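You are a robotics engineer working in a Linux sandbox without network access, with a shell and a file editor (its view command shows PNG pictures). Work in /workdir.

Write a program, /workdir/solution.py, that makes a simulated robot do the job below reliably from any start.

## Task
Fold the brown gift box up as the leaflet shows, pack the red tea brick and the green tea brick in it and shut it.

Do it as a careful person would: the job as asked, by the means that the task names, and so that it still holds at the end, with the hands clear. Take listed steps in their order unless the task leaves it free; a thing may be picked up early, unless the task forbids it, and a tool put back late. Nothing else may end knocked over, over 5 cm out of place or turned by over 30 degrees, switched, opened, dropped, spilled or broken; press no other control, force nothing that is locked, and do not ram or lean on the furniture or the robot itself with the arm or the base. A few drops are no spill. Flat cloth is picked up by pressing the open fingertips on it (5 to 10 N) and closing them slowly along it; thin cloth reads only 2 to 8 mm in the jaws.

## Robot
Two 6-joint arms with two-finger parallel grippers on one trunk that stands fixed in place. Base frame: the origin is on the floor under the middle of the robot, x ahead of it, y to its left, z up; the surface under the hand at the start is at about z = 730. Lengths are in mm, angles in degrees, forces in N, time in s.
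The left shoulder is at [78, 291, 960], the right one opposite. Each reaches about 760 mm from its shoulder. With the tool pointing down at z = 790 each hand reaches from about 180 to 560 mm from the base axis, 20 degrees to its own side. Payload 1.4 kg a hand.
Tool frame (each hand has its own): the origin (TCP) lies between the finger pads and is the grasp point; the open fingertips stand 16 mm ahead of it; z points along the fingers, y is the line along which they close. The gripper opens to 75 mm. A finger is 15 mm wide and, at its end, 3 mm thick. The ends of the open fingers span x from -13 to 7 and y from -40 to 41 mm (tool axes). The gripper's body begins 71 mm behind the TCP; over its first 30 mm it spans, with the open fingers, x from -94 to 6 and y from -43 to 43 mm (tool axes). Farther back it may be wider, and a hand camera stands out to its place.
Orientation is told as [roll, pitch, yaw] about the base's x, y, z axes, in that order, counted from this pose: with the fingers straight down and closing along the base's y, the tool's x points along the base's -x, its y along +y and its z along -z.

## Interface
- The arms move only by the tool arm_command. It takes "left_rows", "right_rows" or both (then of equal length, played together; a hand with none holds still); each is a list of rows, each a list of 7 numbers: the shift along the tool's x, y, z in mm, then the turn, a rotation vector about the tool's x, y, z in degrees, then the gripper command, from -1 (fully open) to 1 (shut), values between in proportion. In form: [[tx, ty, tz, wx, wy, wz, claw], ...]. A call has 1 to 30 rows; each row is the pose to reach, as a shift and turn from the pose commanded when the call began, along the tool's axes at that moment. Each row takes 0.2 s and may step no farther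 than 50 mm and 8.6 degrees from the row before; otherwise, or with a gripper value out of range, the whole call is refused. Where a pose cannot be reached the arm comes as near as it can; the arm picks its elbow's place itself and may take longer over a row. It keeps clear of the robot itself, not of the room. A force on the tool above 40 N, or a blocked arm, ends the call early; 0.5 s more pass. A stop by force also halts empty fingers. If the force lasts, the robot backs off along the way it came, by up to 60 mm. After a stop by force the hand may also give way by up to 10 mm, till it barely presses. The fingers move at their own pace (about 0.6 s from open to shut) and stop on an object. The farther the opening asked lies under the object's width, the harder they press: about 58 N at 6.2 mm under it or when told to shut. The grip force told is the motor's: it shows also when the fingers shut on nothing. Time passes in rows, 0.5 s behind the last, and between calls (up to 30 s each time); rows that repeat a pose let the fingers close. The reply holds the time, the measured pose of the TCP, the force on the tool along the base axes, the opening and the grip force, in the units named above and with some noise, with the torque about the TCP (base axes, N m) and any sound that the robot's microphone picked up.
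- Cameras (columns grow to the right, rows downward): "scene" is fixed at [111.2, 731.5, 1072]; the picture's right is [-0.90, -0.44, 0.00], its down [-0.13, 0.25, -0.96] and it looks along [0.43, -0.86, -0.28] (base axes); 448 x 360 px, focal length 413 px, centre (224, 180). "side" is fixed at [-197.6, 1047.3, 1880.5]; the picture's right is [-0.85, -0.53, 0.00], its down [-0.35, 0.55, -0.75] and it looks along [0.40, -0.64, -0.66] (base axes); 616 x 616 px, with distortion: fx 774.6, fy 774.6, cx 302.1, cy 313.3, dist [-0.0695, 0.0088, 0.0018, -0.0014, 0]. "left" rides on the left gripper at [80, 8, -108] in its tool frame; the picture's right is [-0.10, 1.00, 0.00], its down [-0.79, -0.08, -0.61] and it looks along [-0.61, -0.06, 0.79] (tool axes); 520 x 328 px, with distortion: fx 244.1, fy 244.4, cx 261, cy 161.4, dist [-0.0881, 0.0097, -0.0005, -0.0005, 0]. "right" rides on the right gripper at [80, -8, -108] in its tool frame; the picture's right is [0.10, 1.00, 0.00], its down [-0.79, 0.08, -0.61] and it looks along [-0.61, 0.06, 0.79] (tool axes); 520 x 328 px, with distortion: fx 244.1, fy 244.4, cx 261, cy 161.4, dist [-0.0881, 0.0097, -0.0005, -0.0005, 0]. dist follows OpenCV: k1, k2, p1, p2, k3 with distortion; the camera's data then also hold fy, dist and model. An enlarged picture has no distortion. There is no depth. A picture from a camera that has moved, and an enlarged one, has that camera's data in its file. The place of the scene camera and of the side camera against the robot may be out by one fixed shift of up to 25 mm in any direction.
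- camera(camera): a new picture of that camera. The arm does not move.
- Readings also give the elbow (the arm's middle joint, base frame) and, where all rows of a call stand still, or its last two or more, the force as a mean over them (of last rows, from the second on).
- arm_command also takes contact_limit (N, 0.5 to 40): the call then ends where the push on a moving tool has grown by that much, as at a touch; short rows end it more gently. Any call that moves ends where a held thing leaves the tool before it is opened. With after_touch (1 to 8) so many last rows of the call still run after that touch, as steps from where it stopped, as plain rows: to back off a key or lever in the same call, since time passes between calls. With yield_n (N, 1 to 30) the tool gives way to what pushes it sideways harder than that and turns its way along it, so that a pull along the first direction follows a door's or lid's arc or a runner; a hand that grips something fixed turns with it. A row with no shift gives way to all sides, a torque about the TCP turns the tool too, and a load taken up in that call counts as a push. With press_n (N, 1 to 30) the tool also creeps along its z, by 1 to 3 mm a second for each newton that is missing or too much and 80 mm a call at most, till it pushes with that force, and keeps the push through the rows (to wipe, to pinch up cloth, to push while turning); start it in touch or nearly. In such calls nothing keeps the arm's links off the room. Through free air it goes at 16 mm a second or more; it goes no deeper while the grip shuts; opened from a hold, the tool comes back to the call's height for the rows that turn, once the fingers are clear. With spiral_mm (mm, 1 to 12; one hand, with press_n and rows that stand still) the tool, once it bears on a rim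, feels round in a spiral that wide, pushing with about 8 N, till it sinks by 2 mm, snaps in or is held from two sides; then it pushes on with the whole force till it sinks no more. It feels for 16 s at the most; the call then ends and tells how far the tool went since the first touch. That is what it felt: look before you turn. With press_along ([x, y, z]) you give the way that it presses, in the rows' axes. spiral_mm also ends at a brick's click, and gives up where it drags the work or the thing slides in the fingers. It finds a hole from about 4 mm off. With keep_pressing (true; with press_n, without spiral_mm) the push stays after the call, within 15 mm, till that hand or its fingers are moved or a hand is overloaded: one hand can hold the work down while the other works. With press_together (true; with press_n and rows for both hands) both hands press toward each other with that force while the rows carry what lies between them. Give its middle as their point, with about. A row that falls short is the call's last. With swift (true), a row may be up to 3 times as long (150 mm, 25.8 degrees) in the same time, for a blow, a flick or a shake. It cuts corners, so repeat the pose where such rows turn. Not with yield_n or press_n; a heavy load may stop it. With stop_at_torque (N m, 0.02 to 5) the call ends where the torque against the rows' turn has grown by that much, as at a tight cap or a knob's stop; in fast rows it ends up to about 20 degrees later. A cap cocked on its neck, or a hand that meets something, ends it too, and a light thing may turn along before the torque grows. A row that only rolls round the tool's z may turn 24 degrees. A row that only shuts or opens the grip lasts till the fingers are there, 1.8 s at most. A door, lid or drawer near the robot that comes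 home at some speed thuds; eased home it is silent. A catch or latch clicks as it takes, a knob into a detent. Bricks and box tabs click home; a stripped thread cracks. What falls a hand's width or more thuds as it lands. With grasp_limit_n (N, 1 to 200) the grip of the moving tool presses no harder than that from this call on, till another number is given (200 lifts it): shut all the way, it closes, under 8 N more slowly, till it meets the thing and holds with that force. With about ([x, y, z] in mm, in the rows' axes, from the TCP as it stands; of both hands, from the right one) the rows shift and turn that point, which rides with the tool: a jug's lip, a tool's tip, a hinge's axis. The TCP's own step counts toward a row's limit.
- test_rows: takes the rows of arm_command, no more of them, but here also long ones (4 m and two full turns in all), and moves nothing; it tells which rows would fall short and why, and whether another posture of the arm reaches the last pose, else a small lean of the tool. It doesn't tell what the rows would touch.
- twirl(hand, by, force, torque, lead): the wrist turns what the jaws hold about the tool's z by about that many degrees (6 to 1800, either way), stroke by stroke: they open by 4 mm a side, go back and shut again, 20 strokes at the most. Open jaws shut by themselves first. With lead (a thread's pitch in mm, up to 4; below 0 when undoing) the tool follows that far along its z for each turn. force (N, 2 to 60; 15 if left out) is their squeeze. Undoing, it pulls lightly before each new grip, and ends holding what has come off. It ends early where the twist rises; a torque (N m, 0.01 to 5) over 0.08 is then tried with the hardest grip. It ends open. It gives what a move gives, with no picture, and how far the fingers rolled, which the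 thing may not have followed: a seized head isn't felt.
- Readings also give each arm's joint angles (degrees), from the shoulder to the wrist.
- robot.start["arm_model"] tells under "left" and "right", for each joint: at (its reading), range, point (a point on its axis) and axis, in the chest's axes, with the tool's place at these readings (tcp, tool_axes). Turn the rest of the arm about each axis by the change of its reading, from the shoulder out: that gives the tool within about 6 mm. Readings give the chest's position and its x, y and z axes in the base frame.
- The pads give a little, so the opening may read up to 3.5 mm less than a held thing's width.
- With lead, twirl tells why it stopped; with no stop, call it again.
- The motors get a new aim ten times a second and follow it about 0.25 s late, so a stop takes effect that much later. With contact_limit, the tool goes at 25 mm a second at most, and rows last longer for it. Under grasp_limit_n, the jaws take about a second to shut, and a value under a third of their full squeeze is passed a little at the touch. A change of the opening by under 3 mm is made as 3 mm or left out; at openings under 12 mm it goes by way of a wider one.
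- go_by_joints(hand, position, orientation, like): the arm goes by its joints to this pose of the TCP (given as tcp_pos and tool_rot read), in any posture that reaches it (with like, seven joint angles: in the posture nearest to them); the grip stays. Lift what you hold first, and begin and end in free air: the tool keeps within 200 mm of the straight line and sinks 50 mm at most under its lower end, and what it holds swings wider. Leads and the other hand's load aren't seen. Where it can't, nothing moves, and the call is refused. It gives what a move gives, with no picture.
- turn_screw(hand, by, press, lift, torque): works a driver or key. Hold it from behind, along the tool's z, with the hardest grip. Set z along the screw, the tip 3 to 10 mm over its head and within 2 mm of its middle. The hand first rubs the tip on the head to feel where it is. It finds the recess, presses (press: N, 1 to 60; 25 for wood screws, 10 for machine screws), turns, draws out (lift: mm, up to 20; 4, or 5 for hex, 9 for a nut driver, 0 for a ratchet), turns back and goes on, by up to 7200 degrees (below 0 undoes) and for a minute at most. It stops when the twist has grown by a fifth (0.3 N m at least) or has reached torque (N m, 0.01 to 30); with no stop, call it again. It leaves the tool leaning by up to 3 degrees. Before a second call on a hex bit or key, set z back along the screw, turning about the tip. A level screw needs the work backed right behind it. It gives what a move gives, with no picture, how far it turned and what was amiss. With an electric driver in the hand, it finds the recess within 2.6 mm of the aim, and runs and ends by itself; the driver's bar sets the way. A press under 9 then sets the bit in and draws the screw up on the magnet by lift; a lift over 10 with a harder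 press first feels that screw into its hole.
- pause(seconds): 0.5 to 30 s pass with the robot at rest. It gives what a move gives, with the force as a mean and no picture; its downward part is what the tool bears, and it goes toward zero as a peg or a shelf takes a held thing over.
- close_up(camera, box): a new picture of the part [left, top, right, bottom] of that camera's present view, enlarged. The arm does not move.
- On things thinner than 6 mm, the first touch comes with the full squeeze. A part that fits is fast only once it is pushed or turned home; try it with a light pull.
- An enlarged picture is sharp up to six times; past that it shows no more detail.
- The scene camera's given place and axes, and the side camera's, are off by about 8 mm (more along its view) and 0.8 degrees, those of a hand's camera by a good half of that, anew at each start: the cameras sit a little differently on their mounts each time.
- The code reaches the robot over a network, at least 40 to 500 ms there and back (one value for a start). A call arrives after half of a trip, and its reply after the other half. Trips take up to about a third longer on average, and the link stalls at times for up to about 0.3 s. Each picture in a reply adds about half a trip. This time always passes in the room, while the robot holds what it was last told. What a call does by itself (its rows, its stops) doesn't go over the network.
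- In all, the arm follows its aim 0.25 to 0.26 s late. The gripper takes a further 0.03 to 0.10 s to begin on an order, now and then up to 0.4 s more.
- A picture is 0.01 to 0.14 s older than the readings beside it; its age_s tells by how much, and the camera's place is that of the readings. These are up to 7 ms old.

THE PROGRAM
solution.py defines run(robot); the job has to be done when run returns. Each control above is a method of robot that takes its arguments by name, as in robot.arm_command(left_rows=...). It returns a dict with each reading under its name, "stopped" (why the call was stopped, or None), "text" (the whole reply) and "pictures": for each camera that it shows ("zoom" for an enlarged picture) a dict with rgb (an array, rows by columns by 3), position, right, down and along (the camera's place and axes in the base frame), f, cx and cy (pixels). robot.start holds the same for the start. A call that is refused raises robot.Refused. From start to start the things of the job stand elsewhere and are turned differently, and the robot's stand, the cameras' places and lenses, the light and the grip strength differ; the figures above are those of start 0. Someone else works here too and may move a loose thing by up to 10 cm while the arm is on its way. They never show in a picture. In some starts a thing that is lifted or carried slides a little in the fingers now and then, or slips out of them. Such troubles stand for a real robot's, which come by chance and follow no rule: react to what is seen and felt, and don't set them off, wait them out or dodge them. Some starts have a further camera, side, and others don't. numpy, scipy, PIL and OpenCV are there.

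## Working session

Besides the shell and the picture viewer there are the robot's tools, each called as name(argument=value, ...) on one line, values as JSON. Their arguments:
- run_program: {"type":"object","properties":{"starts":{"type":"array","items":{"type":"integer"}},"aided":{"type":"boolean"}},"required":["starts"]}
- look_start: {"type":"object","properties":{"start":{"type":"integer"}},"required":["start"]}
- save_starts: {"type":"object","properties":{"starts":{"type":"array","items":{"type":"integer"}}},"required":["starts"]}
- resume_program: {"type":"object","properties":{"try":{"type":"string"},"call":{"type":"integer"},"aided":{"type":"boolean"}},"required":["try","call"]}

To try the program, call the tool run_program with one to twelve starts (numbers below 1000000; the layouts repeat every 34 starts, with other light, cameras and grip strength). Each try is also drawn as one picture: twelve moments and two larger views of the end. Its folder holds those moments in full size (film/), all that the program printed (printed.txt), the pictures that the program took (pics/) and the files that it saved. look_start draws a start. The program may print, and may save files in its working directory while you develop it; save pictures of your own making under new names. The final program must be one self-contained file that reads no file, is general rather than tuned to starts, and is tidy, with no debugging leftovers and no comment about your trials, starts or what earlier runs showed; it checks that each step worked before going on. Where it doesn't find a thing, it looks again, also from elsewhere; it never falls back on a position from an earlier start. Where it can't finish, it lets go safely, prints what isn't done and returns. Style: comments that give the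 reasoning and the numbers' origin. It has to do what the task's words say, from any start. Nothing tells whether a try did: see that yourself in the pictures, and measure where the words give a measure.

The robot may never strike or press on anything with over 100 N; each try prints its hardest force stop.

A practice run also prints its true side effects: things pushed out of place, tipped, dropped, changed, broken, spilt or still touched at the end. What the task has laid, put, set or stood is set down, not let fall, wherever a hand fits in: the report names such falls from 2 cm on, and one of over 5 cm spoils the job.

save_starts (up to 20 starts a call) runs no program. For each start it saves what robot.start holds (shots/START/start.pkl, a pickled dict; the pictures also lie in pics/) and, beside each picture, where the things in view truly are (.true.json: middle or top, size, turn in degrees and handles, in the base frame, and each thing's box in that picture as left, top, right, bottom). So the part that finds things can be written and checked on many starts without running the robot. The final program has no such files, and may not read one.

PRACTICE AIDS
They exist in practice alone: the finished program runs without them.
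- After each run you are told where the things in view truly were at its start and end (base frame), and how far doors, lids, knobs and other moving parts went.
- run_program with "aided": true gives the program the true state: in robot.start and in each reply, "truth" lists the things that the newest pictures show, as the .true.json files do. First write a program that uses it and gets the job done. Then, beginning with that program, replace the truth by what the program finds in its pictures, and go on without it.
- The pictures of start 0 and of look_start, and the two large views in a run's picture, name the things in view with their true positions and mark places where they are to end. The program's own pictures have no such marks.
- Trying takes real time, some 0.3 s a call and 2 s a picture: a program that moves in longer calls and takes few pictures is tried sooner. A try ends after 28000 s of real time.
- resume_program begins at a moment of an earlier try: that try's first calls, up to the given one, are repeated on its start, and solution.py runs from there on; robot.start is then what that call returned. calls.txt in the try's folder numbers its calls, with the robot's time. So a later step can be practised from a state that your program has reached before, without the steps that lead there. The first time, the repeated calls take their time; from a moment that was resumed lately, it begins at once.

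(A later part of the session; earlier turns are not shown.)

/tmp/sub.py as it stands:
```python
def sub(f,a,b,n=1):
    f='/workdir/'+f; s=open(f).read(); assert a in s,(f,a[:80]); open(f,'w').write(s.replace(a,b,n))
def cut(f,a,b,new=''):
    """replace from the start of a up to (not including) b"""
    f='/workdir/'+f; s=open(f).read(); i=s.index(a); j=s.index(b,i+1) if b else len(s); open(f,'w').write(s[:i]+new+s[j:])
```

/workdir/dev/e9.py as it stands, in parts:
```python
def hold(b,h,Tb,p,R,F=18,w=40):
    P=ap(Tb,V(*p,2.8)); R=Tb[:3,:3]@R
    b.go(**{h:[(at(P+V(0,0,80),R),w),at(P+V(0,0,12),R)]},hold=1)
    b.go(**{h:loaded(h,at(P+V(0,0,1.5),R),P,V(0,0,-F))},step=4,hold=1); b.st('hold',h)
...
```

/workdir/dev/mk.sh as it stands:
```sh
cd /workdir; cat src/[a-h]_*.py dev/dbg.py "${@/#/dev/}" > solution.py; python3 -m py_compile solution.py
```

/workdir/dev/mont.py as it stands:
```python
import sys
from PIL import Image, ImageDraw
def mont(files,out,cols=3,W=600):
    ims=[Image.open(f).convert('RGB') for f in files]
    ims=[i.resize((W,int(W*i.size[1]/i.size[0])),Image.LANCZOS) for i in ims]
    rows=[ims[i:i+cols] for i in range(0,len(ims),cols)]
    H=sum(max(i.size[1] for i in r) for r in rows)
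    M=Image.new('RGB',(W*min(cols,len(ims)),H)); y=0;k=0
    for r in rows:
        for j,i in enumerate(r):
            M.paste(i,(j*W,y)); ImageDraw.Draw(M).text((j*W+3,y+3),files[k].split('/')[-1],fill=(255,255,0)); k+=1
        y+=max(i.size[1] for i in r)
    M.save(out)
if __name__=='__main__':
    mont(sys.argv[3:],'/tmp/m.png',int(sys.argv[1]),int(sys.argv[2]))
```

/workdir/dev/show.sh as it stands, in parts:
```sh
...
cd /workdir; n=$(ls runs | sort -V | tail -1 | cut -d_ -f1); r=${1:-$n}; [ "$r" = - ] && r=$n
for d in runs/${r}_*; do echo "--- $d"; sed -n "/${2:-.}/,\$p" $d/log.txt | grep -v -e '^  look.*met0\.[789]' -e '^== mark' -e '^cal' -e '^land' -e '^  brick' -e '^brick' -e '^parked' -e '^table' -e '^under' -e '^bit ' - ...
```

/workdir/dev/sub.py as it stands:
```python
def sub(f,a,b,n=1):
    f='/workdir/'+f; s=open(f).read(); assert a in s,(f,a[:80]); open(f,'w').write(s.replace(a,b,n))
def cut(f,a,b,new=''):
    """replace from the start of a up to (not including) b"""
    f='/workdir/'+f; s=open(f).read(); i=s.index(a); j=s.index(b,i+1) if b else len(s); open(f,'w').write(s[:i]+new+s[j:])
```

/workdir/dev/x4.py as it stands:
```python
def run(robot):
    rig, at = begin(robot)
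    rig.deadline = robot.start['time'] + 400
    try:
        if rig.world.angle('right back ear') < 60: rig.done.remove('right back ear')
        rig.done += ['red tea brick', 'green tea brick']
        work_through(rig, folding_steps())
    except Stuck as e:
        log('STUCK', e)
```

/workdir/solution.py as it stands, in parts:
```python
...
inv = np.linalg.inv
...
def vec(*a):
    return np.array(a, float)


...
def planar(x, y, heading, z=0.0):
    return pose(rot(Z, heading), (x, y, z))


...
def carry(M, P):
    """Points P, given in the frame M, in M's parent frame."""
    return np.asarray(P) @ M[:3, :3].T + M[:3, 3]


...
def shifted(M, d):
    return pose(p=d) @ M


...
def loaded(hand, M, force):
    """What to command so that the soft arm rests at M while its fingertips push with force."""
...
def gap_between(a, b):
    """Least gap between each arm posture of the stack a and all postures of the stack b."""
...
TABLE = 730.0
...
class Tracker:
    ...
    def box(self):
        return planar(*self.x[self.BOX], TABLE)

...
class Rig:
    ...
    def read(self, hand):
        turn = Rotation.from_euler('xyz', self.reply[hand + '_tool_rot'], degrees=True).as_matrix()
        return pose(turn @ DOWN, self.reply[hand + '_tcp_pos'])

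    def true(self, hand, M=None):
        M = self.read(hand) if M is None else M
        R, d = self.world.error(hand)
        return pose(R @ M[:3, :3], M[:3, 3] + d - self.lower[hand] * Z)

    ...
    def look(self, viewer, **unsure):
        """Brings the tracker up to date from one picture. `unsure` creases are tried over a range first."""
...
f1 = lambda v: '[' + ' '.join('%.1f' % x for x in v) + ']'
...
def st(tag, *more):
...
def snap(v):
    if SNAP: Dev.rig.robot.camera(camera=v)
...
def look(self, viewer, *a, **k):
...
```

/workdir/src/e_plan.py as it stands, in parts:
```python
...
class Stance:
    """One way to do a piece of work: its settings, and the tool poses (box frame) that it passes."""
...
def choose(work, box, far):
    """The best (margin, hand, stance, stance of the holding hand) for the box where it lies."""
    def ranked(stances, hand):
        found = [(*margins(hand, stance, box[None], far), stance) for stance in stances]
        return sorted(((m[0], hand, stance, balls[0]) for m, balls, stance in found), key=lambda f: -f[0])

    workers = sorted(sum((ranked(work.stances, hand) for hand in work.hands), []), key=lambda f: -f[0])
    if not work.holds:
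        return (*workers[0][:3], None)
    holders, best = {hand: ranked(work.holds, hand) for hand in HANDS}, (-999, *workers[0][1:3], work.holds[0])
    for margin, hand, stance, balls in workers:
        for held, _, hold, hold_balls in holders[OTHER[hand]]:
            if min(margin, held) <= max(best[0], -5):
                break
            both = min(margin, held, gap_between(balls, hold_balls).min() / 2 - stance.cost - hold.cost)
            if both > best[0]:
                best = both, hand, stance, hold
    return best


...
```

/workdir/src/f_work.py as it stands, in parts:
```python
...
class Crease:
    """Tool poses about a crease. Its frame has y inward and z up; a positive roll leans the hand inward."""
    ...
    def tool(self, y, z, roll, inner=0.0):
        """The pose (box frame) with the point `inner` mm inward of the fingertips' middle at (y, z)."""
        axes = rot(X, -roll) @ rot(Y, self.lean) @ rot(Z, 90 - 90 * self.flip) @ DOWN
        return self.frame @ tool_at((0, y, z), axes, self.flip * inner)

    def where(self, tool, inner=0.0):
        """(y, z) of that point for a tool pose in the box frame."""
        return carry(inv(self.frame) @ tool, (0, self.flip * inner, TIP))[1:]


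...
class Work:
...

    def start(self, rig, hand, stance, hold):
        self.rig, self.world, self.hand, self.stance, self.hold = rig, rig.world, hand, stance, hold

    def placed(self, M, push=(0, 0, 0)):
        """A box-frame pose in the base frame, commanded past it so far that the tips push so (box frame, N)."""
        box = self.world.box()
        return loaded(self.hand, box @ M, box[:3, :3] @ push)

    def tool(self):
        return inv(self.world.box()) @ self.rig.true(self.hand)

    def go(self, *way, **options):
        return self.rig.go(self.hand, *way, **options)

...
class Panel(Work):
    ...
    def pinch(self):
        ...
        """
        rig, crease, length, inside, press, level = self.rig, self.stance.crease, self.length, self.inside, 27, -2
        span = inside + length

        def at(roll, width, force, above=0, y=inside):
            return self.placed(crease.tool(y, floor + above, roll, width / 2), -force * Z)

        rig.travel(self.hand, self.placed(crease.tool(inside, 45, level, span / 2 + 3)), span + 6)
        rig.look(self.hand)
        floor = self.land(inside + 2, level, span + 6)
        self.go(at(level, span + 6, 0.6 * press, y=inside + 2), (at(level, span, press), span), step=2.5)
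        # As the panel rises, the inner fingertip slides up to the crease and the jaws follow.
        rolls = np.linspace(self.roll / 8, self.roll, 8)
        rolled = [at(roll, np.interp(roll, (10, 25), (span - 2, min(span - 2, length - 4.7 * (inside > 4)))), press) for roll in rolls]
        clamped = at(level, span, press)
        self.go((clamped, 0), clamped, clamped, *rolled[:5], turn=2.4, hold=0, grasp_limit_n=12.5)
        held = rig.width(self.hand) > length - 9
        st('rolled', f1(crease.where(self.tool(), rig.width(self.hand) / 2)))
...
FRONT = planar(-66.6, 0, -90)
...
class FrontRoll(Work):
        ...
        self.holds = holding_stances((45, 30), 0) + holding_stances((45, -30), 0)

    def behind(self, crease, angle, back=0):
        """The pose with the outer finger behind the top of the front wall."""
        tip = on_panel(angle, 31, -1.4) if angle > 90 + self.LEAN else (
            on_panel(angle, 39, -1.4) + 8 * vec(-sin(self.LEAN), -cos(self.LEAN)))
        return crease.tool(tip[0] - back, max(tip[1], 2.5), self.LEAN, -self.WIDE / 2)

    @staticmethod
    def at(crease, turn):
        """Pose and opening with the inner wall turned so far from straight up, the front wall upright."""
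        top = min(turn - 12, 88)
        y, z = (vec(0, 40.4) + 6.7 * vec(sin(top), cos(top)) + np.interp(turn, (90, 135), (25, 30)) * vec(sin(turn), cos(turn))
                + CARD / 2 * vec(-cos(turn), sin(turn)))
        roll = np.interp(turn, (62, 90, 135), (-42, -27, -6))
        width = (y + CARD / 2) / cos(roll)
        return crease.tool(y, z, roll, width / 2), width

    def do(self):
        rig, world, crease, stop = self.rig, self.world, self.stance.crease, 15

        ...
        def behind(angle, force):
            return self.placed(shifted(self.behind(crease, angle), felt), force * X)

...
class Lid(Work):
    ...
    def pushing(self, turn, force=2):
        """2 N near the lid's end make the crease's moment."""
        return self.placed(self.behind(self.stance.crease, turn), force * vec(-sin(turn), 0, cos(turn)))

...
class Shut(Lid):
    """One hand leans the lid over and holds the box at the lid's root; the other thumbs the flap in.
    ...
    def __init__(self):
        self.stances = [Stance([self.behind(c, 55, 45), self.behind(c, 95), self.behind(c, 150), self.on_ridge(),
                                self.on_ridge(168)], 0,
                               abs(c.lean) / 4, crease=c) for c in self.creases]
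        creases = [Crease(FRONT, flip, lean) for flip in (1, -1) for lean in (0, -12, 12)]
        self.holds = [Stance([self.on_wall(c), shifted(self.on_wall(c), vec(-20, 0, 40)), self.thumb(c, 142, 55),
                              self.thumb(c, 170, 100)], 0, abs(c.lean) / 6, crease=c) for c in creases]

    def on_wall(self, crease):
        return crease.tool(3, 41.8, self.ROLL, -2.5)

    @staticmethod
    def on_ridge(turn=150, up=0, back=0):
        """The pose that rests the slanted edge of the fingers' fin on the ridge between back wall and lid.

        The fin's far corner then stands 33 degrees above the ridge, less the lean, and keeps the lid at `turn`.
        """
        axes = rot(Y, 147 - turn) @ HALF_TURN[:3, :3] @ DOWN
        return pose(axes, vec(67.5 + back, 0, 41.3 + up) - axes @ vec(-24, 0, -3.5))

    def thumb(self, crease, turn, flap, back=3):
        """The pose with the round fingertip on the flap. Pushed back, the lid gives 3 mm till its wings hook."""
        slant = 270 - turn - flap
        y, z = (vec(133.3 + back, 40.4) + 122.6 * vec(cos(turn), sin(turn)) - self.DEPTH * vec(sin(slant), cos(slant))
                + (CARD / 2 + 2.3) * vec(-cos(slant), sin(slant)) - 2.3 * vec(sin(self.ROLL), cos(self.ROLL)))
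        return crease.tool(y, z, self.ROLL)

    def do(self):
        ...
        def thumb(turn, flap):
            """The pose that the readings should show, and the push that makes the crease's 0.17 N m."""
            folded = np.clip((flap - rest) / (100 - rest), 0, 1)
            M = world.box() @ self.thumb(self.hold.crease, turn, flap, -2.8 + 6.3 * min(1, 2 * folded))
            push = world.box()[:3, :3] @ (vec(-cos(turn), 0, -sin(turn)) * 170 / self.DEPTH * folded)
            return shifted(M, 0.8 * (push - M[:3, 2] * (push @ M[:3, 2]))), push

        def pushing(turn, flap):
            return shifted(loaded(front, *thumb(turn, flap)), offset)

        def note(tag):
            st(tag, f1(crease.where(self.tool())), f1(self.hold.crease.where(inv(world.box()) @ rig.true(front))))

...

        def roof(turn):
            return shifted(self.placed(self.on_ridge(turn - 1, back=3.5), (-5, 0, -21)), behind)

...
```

```bash
cd /workdir; cat > /tmp/ed.py <<'E'
exec(open('/workdir/dev/sub.py').read())
F='src/f_work.py'
cut(F, '''        self.stances = [Stance([self.behind(c, 55, 45), self.behind(c, 95)''', '    def on_wall(self', '''        self.stances = [Stance([self.behind(c, 55, 45), self.behind(c, 95), self.behind(c, 150), self.on_ridge(),
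                                self.on_ridge(168)], 0, abs(c.lean) / 4, crease=c) for c in self.creases]
        creases = [Crease(FRONT, flip, lean) for flip in (1, -1) for lean in (0, -12, 12)]
        self.holds = [Stance([self.on_wall(c), shifted(self.on_wall(c), vec(-20, 0, 40)), self.thumb(c, 142, 55),
                              self.thumb(c, 156, 55), self.thumb(c, 170, 100)], 0, abs(c.lean) / 6, crease=c) for c in creases]

    @staticmethod
    def gap(balls, hold_balls):
        """The two hands pass their poses in step."""
        return min(gap_between(a, b) for a, b in zip(balls, hold_balls))

''')
sub(F, '''    def start(self, rig, hand, stance, hold):''', '''    @staticmethod
    def gap(balls, hold_balls):
        return gap_between(balls, hold_balls).min()

    def start(self, rig, hand, stance, hold):''')
sub('src/e_plan.py', 'gap_between(balls, hold_balls).min() / 2', 'work.gap(balls, hold_balls) / 2')
E
python3 /tmp/ed.py; bash dev/mk.sh x4.py;  python3 - <<'E'
import os; os.chdir('/tmp')
exec(open('/workdir/solution.py').read())
s=Shut()
r=choose(s, planar(402,41,-89,TABLE), 660); print(r[:2], r[2].crease.flip, r[2].crease.lean, r[3].crease.flip, r[3].crease.lean)
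for y in (48,0,-40,-80,-120):
  print(y,[round(choose(s, planar(x,y,h,TABLE), 660)[0]) for h in (-90,-75,-60,-105,-120) for x in (340,400,460)])
E
```

```text
(np.float64(8.209490581557269), 'right') 1 0 -1 0
48 [7, 8, -999, 11, 13, -999, 2, 10, -999, 1, 4, -999, -1, 2, -999]
0 [7, 9, 6, 11, 14, 8, 4, 10, -999, 1, 5, 1, -1, 2, -999]
-40 [8, 10, 12, 12, 14, 12, 4, 10, -999, 2, 6, 7, -1, 2, -1]
-80 [10, 12, 13, 13, 12, 10, 4, 10, -999, 4, 7, 7, -1, 2, -5]
-120 [12, 14, 15, 13, 12, 10, 5, 9, -999, 5, 8, 8, -1, 2, -999]
```

resume_program(try="038_start0", call=518, aided=true)

```text
start 0: the program ran to its end; ended at 1409 s after 51 calls; force stops 0; side effects: none; picture: runs/044_start0/film.png
truly, at the start (base frame, mm): brown gift box middle [387.0, 59.0, 731.0], turned -91.0 degrees; red tea brick middle [427.0, 240.0, 741.0], turned -72.0 degrees; brown gift box inside top [389.0, 59.0, 733.0], turned -91.0 degrees; green tea brick middle [433.0, -203.0, 741.0], turned 52.0 degrees; brown gift box right front ear middle [298.0, -41.0, 731.0], turned to -0.0 degrees (shut 90.0, open 0.0); brown gift box right side middle [385.0, -43.0, 731.0], turned to 0.0 degrees (shut 90.0, open 0.0); brown gift box front wall middle [301.0, 60.0, 731.0], turned to -0.0 degrees (shut 90.0, open 0.0); brown gift box wall top middle [278.0, 61.0, 731.0], turned to -0.0 degrees (shut 90.0, open 0.0); brown gift box right back ear middle [471.0, -44.0, 731.0], turned to 0.0 degrees (shut 90.0, open 0.0); brown gift box inner wall middle [255.0, 61.0, 731.0], turned to 0.0 degrees (shut 90.0, open 0.0); brown gift box left front ear middle [301.0, 161.0, 731.0], turned to -0.0 degrees (shut 90.0, open 0.0); brown gift box back wall middle [473.0, 57.0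, 731.0], turned to -0.0 degrees (shut 90.0, open 0.0); brown gift box left side middle [389.0, 160.0, 731.0], turned to 0.0 degrees (shut 90.0, open 0.0); brown gift box right lid wing middle [555.0, -36.0, 731.0], turned to 0.0 degrees (shut 90.0, open 0.0); brown gift box lid middle [554.0, 55.0, 731.0], turned to 0.0 degrees (shut 90.0, open 0.0); brown gift box left back ear middle [474.0, 158.0, 731.0], turned to 0.0 degrees (shut 90.0, open 0.0)
truly, at the end (base frame, mm): brown gift box middle [407.0, 70.0, 731.0], turned 180.0 degrees; red tea brick middle [400.0, 428.0, 741.0], turned -70.0 degrees; green tea brick middle [401.0, -427.0, 741.0], turned 69.0 degrees; brown gift box wall top middle [407.0, 134.0, 771.0], turned to 81.3 degrees (shut 90.0, open 0.0); brown gift box front wall middle [407.0, 137.0, 751.0], turned to 89.3 degrees (shut 90.0, open 0.0); brown gift box inner wall middle [407.0, 130.0, 752.0], turned to 97.6 degrees (shut 90.0, open 0.0); brown gift box lid middle [406.0, -9.0, 823.0], turned to 48.3 degrees (shut 90.0, open 0.0); brown gift box lid flap middle [406.0, 15.0, 891.0], turned to 49.5 degrees (shut 90.0, open 0.0); brown gift box right side middle [325.0, 71.0, 751.0], turned to 89.0 degrees (shut 90.0, open 0.0); brown gift box back wall middle [406.0, -8.0, 747.0], turned to 51.9 degrees (shut 90.0, open 0.0); brown gift box left side middle [489.0, 70.0, 751.0], turned to 88.5 degrees (shut 90.0, open 0.0); brown gift box left lid wing middle [482.0, 4.0, 823.0], turned to 95.2 degrees (shut 90.0, open 0.0); brown gift box right lid wing middle [330.0, 6.0, 823.0], turned to 94.6 degrees (shut 90.0, open 0.0); brown gift box left back ear middle [466.0, 5.0, 751.0], turned to 85.4 degrees (shut 90.0, open 0.0);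 brown gift box right back ear middle [346.0, 6.0, 751.0], turned to 86.8 degrees (shut 90.0, open 0.0); box leaflet middle [822.0, 96.0, 863.0], turned -88.0 degrees
truly, parts that move: brown gift box right front ear turns from 90 (shut) to 0 (open) degrees: -0 at the start, -0 to 90.1 on the way, 89.5 at the end; brown gift box right side turns from 90 (shut) to 0 (open) degrees: 0 at the start, 0 to 89.1 on the way, 89 at the end; brown gift box front wall turns from 90 (shut) to 0 (open) degrees: -0 at the start, -0 to 90.7 on the way, 89.3 at the end; brown gift box wall top turns from 90 (shut) to 0 (open) degrees: -0 at the start, -0 to 81.3 on the way, 81.3 at the end; brown gift box right back ear turns from 90 (shut) to 0 (open) degrees: 0 at the start, 0 to 90 on the way, 86.8 at the end; brown gift box inner wall turns from 90 (shut) to 0 (open) degrees: 0 at the start, 0 to 97.7 on the way, 97.6 at the end; brown gift box left front ear turns from 90 (shut) to 0 (open) degrees: -0 at the start, -0 to -0 on the way, -0 at the end; brown gift box back wall turns from 90 (shut) to 0 (open) degrees: -0 at the start, -0 to 90.6 on the way, 51.9 at the end
```

```bash
cd /workdir; sed -n '/^leaning/,$p' runs/044_start0/log.txt | sed 's/ w0.0 g[0-9]*//g' | cut -c1-170; python3 dev/mont.py 3 520 $(ls runs/044_start0/pics/*.png | tail -7 | grep -v right | head -6)
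```

```text
leaning c531 t1327 l:F[-5 1 12] r:F[3 -4 2] B[402 46]-90 BW=91 LID=57 LBE=90 [78.2 89.1] [4.2 37.6]
  look left c534 met0.88 box[402.1 41.1 -89.1] err[-3.1 -1.3 3.2 1.7 3.2 3.0]
taken c538 t1338 l:F[-0 0 2] r:F[0 -1 2] B[402 47]-90 FW=89 RBE=90 LID=64 LF=56 [78.8 89.1] [3.3 85.8]
  look right c540 met0.89 box[402.0 41.1 -89.0] err[0.4 -11.3 0.1 -1.1 0.5 0.2]
ridge c544 t1352 l:F[-0 -0 1] r:F[1 0 16] B[402 47]-90 [-21.6 21.1] [3.2 84.8]
ridge c545 t1354 l:F[-0 -1 1] r:F[1 0 20] B[402 47]-90 [-21.8 20.7] [3.2 84.8]
  look left c546 met0.90 box[403.1 42.1 -88.4] err[-3.4 -1.1 4.6 1.5 3.3 3.0]
placed c546 t1354 l:F[-0 -1 1] r:F[1 0 20] B[402 47]-90 [-22.8 20.7] [4.0 86.4]
flap68 c547 t1357 l:F[-1 1 1] r:F[3 -2 19] B[402 47]-90 BW=88 LID=68 LBE=89 LF=72 [-25.1 22.3] [9.6 78.4]
flap80 c548 t1359 l:F[-3 -2 2] r:F[3 -1 19] B[403 47]-90 RBE=89 BW=84 LID=74 LF=82 [-29.2 22.7] [15.4 74.9]
flap86 c549 t1360 l:F[-2 -1 2] r:F[1 1 18] B[403 46]-90 tilt1 LID=74 LF=87 [-29.8 23.1] [16.8 73.1]
flap92 c550 t1362 l:F[-4 -1 2] r:F[4 -2 18] B[403 46]-90 tilt4 LID=76 LF=92 [-32.0 23.1] [19.6 70.4]
flap97 c551 t1364 l:F[-4 0 3] r:F[5 -0 17] B[403 46]-90 tilt5 BW=84 RLW=95 LID=77 LF=96 [-32.5 23.2] [21.9 70.4]
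flap102 c552 t1365 l:F[-5 -1 2] r:F[5 -1 16] B[403 45]-90 tilt7 LID=80 LF=97 [-34.3 23.3] [23.6 67.8]
turn163 c554 t1368 l:F[-4 0 1] r:F[5 -2 16] B[403 45]-90 tilt8 BW=85 LID=82 LF=101 [-34.9 24.1] [23.2 62.1]
turn166 c555 t1370 l:F[-2 0 2] r:F[2 3 17] B[403 45]-90 tilt7 LF=104 [-34.4 24.9] [22.6 56.3]
turn168 c556 t1372 l:F[-4 0 2] r:F[3 -1 17] B[403 45]-90 tilt6 LF=105 [-33.9 25.0] [22.5 53.2]
turn170 c557 t1373 l:F[-3 -1 0] r:F[4 -1 16] B[403 45]-90 tilt4 LF=109 [-33.2 25.1] [22.9 48.8]
released c559 t1377 l:F[-0 1 -1] r:F[1 -0 18] B[403 45]-90 BW=84 LID=77 LF=63 [-31.7 25.1] [1.6 46.5]
  # 561 ['left hand out of reach, approached as far as the arm can: row 5 (row 5: the arm would meet the other arm; short by 12.0 mm and 0.0 degrees)']
  # 562 ['stopped in row 2 (left hand): the arm was blocked (hand on something outside); the commanded pose is now the measured one']
pressed c562 t1380 l:F[-1 0 -1] r:F[-3 2 7] B[403 45]-90 LF=35 [-33.2 28.4] [-6.1 66.8]
  # 564 ['right hand out of reach, approached as far as the arm can: row 2 (row 2: the arm would meet the other arm; short by 3.0 mm and 0.0 degrees)']
eased c565 t1384 l:F[-0 -1 0] r:F[-2 1 1] B[405 62]-90 BW=79 LID=65 LBE=88 LF=50 [-20.5 26.8] [1.0 65.1]
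  CHEAT box [403 42 -88]
  look right c567 met0.68 box[407.5 67.2 -91.6] err[1.2 -11.7 0.3 -0.6 1.0 0.5]
shut c567 t1387 l:F[-0 0 -1] r:F[-1 2 -0] B[407 70]-90 RBE=87 BW=52 LID=48 LBE=85
later c569 t1408 l:F[0 1 -1] r:F[-1 1 -0] B[407 70]-90
== mark lid call 569
```

View /tmp/m.png

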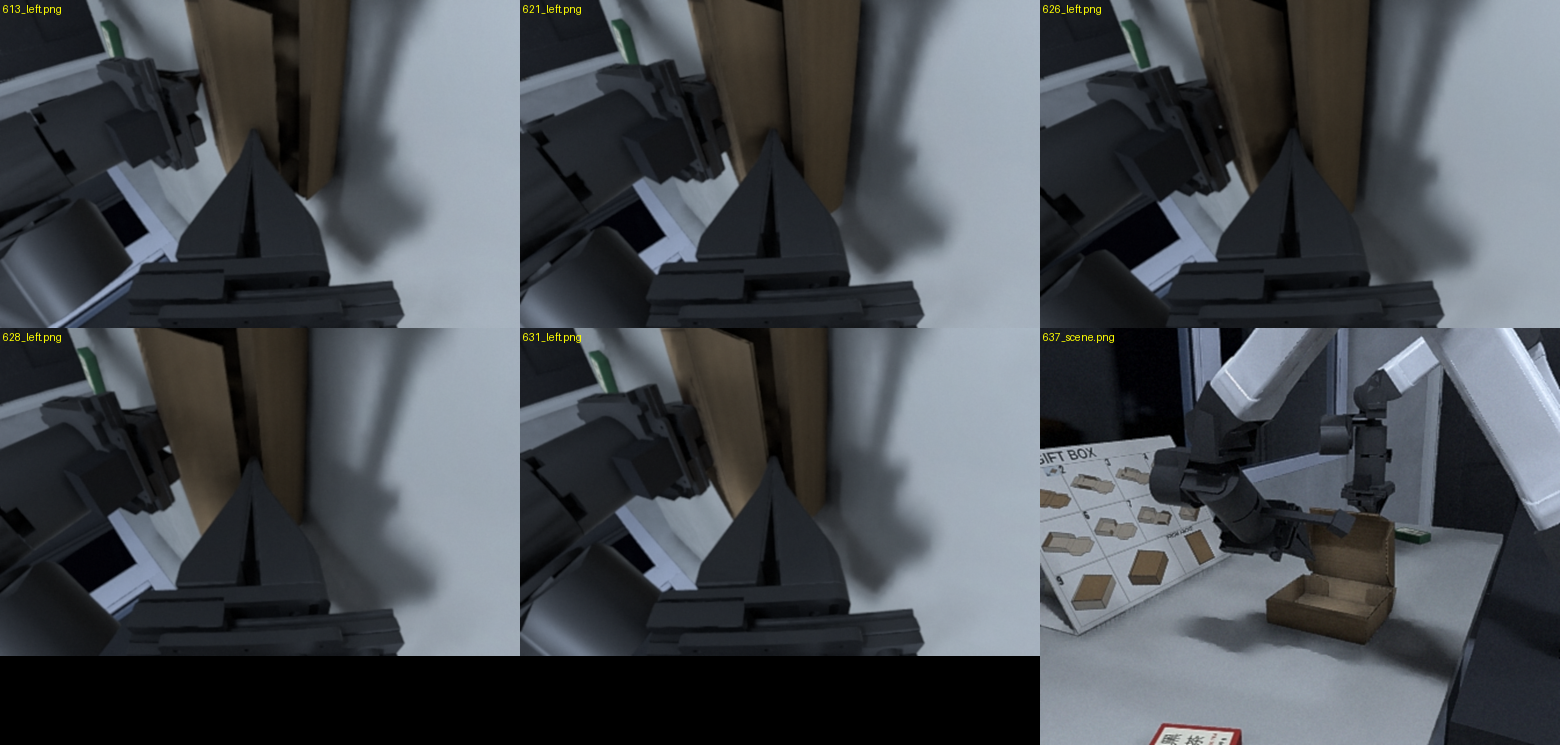

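```bash
cd /workdir
cat > /tmp/ed.py <<'E'
exec(open('/workdir/dev/sub.py').read())
F='src/f_work.py'
sub(F, "-2.8 + 6.3 * min(1, 2 * folded)", "-2.3 + 2 * folded")
sub(F, "* 170 / self.DEPTH", "* 95 / self.DEPTH")
sub(F, "0.17 N m", "0.095 N m")
sub(F, "self.hold.crease.where(inv(world.box()) @ rig.true(front))))", "self.hold.crease.where(inv(world.box()) @ rig.true(front))), f'{leaning():.1f}')")
sub(F, "        def note(tag):\n            st(tag, f1(crease.where(self.tool())), f1(self.hold", """        def leaning():
            return 147 + np.degrees(np.arctan2(self.tool()[0, 2], -self.tool()[2, 2]))

        def note(tag):
            st(tag, f1(crease.where(self.tool())), f1(self.hold""")
cut(F, '''        def roof(turn):''', '''        rig.look(self.hand)
        st('shut')''', '''        def roof(turn, forward=8):
            return shifted(self.placed(self.on_ridge(turn + lag), (-forward, 0, -20)), behind)

        lag = 0
        for turn, flap, forward in ((156, 70, 6), (158, 85, 7), (159, 97, 8), (160, 108, 8), (163, 109, 8), (166, 109, 8),
                                    (168, 108, 8), (170, 106, 8)):
            rig.go(front, pushing(turn, flap), step=2, hold=2, beside=roof(turn - 0.5, forward))
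            lag = np.clip(lag + 0.7 * (turn - 0.5 - leaning()), -3, 8)
            note(f'turn{turn}')
            if turn in (160, 170):
                snap(front)
        thumb_at = self.hold.crease
        outside = world.box() @ thumb_at.tool(0, 48, self.ROLL)
        rig.go(front, shifted(outside, offset), step=3, hold=2, beside=roof(171, 5))
        note('released')
        snap(front)
        aside = Crease(FRONT @ planar(50 * thumb_at.flip, 0, 0), thumb_at.flip, thumb_at.lean)
        rig.go(front, *[world.box() @ aside.tool(y, z, self.ROLL) for y, z in ((-5, 72), (20, 72))], step=12, hold=0)
        down = world.box() @ aside.tool(20, 41.8, self.ROLL, -2.5)
        rig.go(front, loaded(front, down, -4 * Z), step=3, hold=10)
        note('pressed')
        snap(front)
        self.go(self.placed(self.on_ridge(168, 10)), step=3)
        self.go(self.placed(self.on_ridge(150, 70, 110)))
        note('alone')
        rig.go(front, shifted(down, 15 * Z), step=4, hold=5)
        note('eased')
        rig.go(front, shifted(down, world.box()[:3, :3] @ (-70, 0, 80)))
''')
E
python3 /tmp/ed.py; bash dev/mk.sh x4.py;  python3 - <<'E'
import os; os.chdir('/tmp')
exec(open('/workdir/solution.py').read())
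s=Shut()
for f in (1,-1):
  M=Crease(FRONT @ planar(50 * f, 0, 0), f, 0).tool(20,42,-45); print(M[:3,3], carry(M,(-97,0,-52)))
M=s.on_ridge(168); print(147 + np.degrees(np.arctan2(M[0, 2], -M[2, 2])))
E
```

```text
[-57.9137085 -50.         53.3137085] [ -94.68326112 -147.           90.08326112]
[-57.9137085  50.         53.3137085] [-94.68326112 147.          90.08326112]
168.0
```

```bash
cd /workdir; wc -l src/*.py dev/*.py
```

```text
   136 src/a_geom.py
   107 src/b_arm.py
   367 src/c_see.py
   211 src/d_rig.py
    99 src/e_plan.py
   702 src/f_work.py
   157 src/g_pack.py
    60 src/h_job.py
    80 dev/dbg.py
    21 dev/e1.py
    17 dev/e10.py
    20 dev/e2.py
    20 dev/e3.py
    19 dev/e4.py
    20 dev/e5.py
    38 dev/e6.py
    64 dev/e7.py
    16 dev/e8.py
    23 dev/e9.py
    71 dev/f1.py
    31 dev/kin.py
    87 dev/lib0.py
   108 dev/lib1.py
    30 dev/model.py
    15 dev/mont.py
    40 dev/off.py
     8 dev/reach.py
     5 dev/sub.py
    28 dev/tips.py
    76 dev/vis0.py
    11 dev/x1.py
    22 dev/x2.py
    11 dev/x3.py
     9 dev/x4.py
  2729 total
```

resume_program(try="038_start0", call=518, aided=true)

```text
start 0: the program ran to its end; ended at 1405 s after 48 calls; force stops 0; side effects: none; picture: runs/045_start0/film.png
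truly, at the start (base frame, mm): brown gift box middle [387.0, 59.0, 731.0], turned -91.0 degrees; red tea brick middle [427.0, 240.0, 741.0], turned -72.0 degrees; brown gift box inside top [389.0, 59.0, 733.0], turned -91.0 degrees; green tea brick middle [433.0, -203.0, 741.0], turned 52.0 degrees; brown gift box right front ear middle [298.0, -41.0, 731.0], turned to -0.0 degrees (shut 90.0, open 0.0); brown gift box right side middle [385.0, -43.0, 731.0], turned to 0.0 degrees (shut 90.0, open 0.0); brown gift box front wall middle [301.0, 60.0, 731.0], turned to -0.0 degrees (shut 90.0, open 0.0); brown gift box wall top middle [278.0, 61.0, 731.0], turned to -0.0 degrees (shut 90.0, open 0.0); brown gift box right back ear middle [471.0, -44.0, 731.0], turned to 0.0 degrees (shut 90.0, open 0.0); brown gift box inner wall middle [255.0, 61.0, 731.0], turned to 0.0 degrees (shut 90.0, open 0.0); brown gift box left front ear middle [301.0, 161.0, 731.0], turned to -0.0 degrees (shut 90.0, open 0.0); brown gift box back wall middle [473.0, 57.0, 731.0], turned to -0.0 degrees (shut 90.0, open 0.0); brown gift box left side middle [389.0, 160.0, 731.0], turned to 0.0 degrees (shut 90.0, open 0.0); brown gift box right lid wing middle [555.0, -36.0, 731.0], turned to 0.0 degrees (shut 90.0, open 0.0); brown gift box lid middle [554.0, 55.0, 731.0], turned to 0.0 degrees (shut 90.0, open 0.0); brown gift box left back ear middle [474.0, 158.0, 731.0], turned to 0.0 degrees (shut 90.0, open 0.0)
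truly, at the end (base frame, mm): brown gift box middle [404.0, 50.0, 731.0], turned 179.0 degrees; red tea brick middle [400.0, 428.0, 741.0], turned -70.0 degrees; green tea brick middle [401.0, -427.0, 741.0], turned 69.0 degrees; brown gift box lid middle [403.0, -35.0, 823.0], turned to 43.9 degrees (shut 90.0, open 0.0); brown gift box wall top middle [405.0, 113.0, 771.0], turned to 81.3 degrees (shut 90.0, open 0.0); brown gift box back wall middle [403.0, -29.0, 747.0], turned to 51.4 degrees (shut 90.0, open 0.0); brown gift box front wall middle [405.0, 117.0, 751.0], turned to 89.3 degrees (shut 90.0, open 0.0); brown gift box inner wall middle [405.0, 110.0, 752.0], turned to 97.6 degrees (shut 90.0, open 0.0); brown gift box left lid wing middle [479.0, -22.0, 825.0], turned to 95.2 degrees (shut 90.0, open 0.0); brown gift box lid flap middle [403.0, -16.0, 890.0], turned to 62.1 degrees (shut 90.0, open 0.0); brown gift box right lid wing middle [327.0, -20.0, 825.0], turned to 95.6 degrees (shut 90.0, open 0.0); brown gift box left back ear middle [463.0, -16.0, 751.0], turned to 85.4 degrees (shut 90.0, open 0.0); brown gift box right back ear middle [344.0, -14.0, 751.0], turned to 86.8 degrees (shut 90.0, open 0.0); brown gift box left side middle [486.0, 49.0, 751.0], turned to 88.5 degrees (shut 90.0, open 0.0); brown gift box right side middle [322.0, 51.0, 751.0], turned to 89.0 degrees (shut 90.0, open 0.0); box leaflet middle [822.0, 96.0, 863.0], turned -88.0 degrees
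truly, parts that move: brown gift box right front ear turns from 90 (shut) to 0 (open) degrees: -0 at the start, -0 to 90 on the way, 89.5 at the end; brown gift box right side turns from 90 (shut) to 0 (open) degrees: 0 at the start, 0 to 89.1 on the way, 89 at the end; brown gift box front wall turns from 90 (shut) to 0 (open) degrees: -0 at the start, -0 to 90.6 on the way, 89.3 at the end; brown gift box wall top turns from 90 (shut) to 0 (open) degrees: -0 at the start, -0 to 81.3 on the way, 81.3 at the end; brown gift box right back ear turns from 90 (shut) to 0 (open) degrees: 0 at the start, 0 to 90.1 on the way, 86.8 at the end; brown gift box inner wall turns from 90 (shut) to 0 (open) degrees: 0 at the start, 0 to 97.7 on the way, 97.6 at the end; brown gift box left front ear turns from 90 (shut) to 0 (open) degrees: -0 at the start, -0 to -0 on the way, -0 at the end; brown gift box back wall turns from 90 (shut) to 0 (open) degrees: -0 at the start, -0 to 90.7 on the way, 51.4 at the end
```

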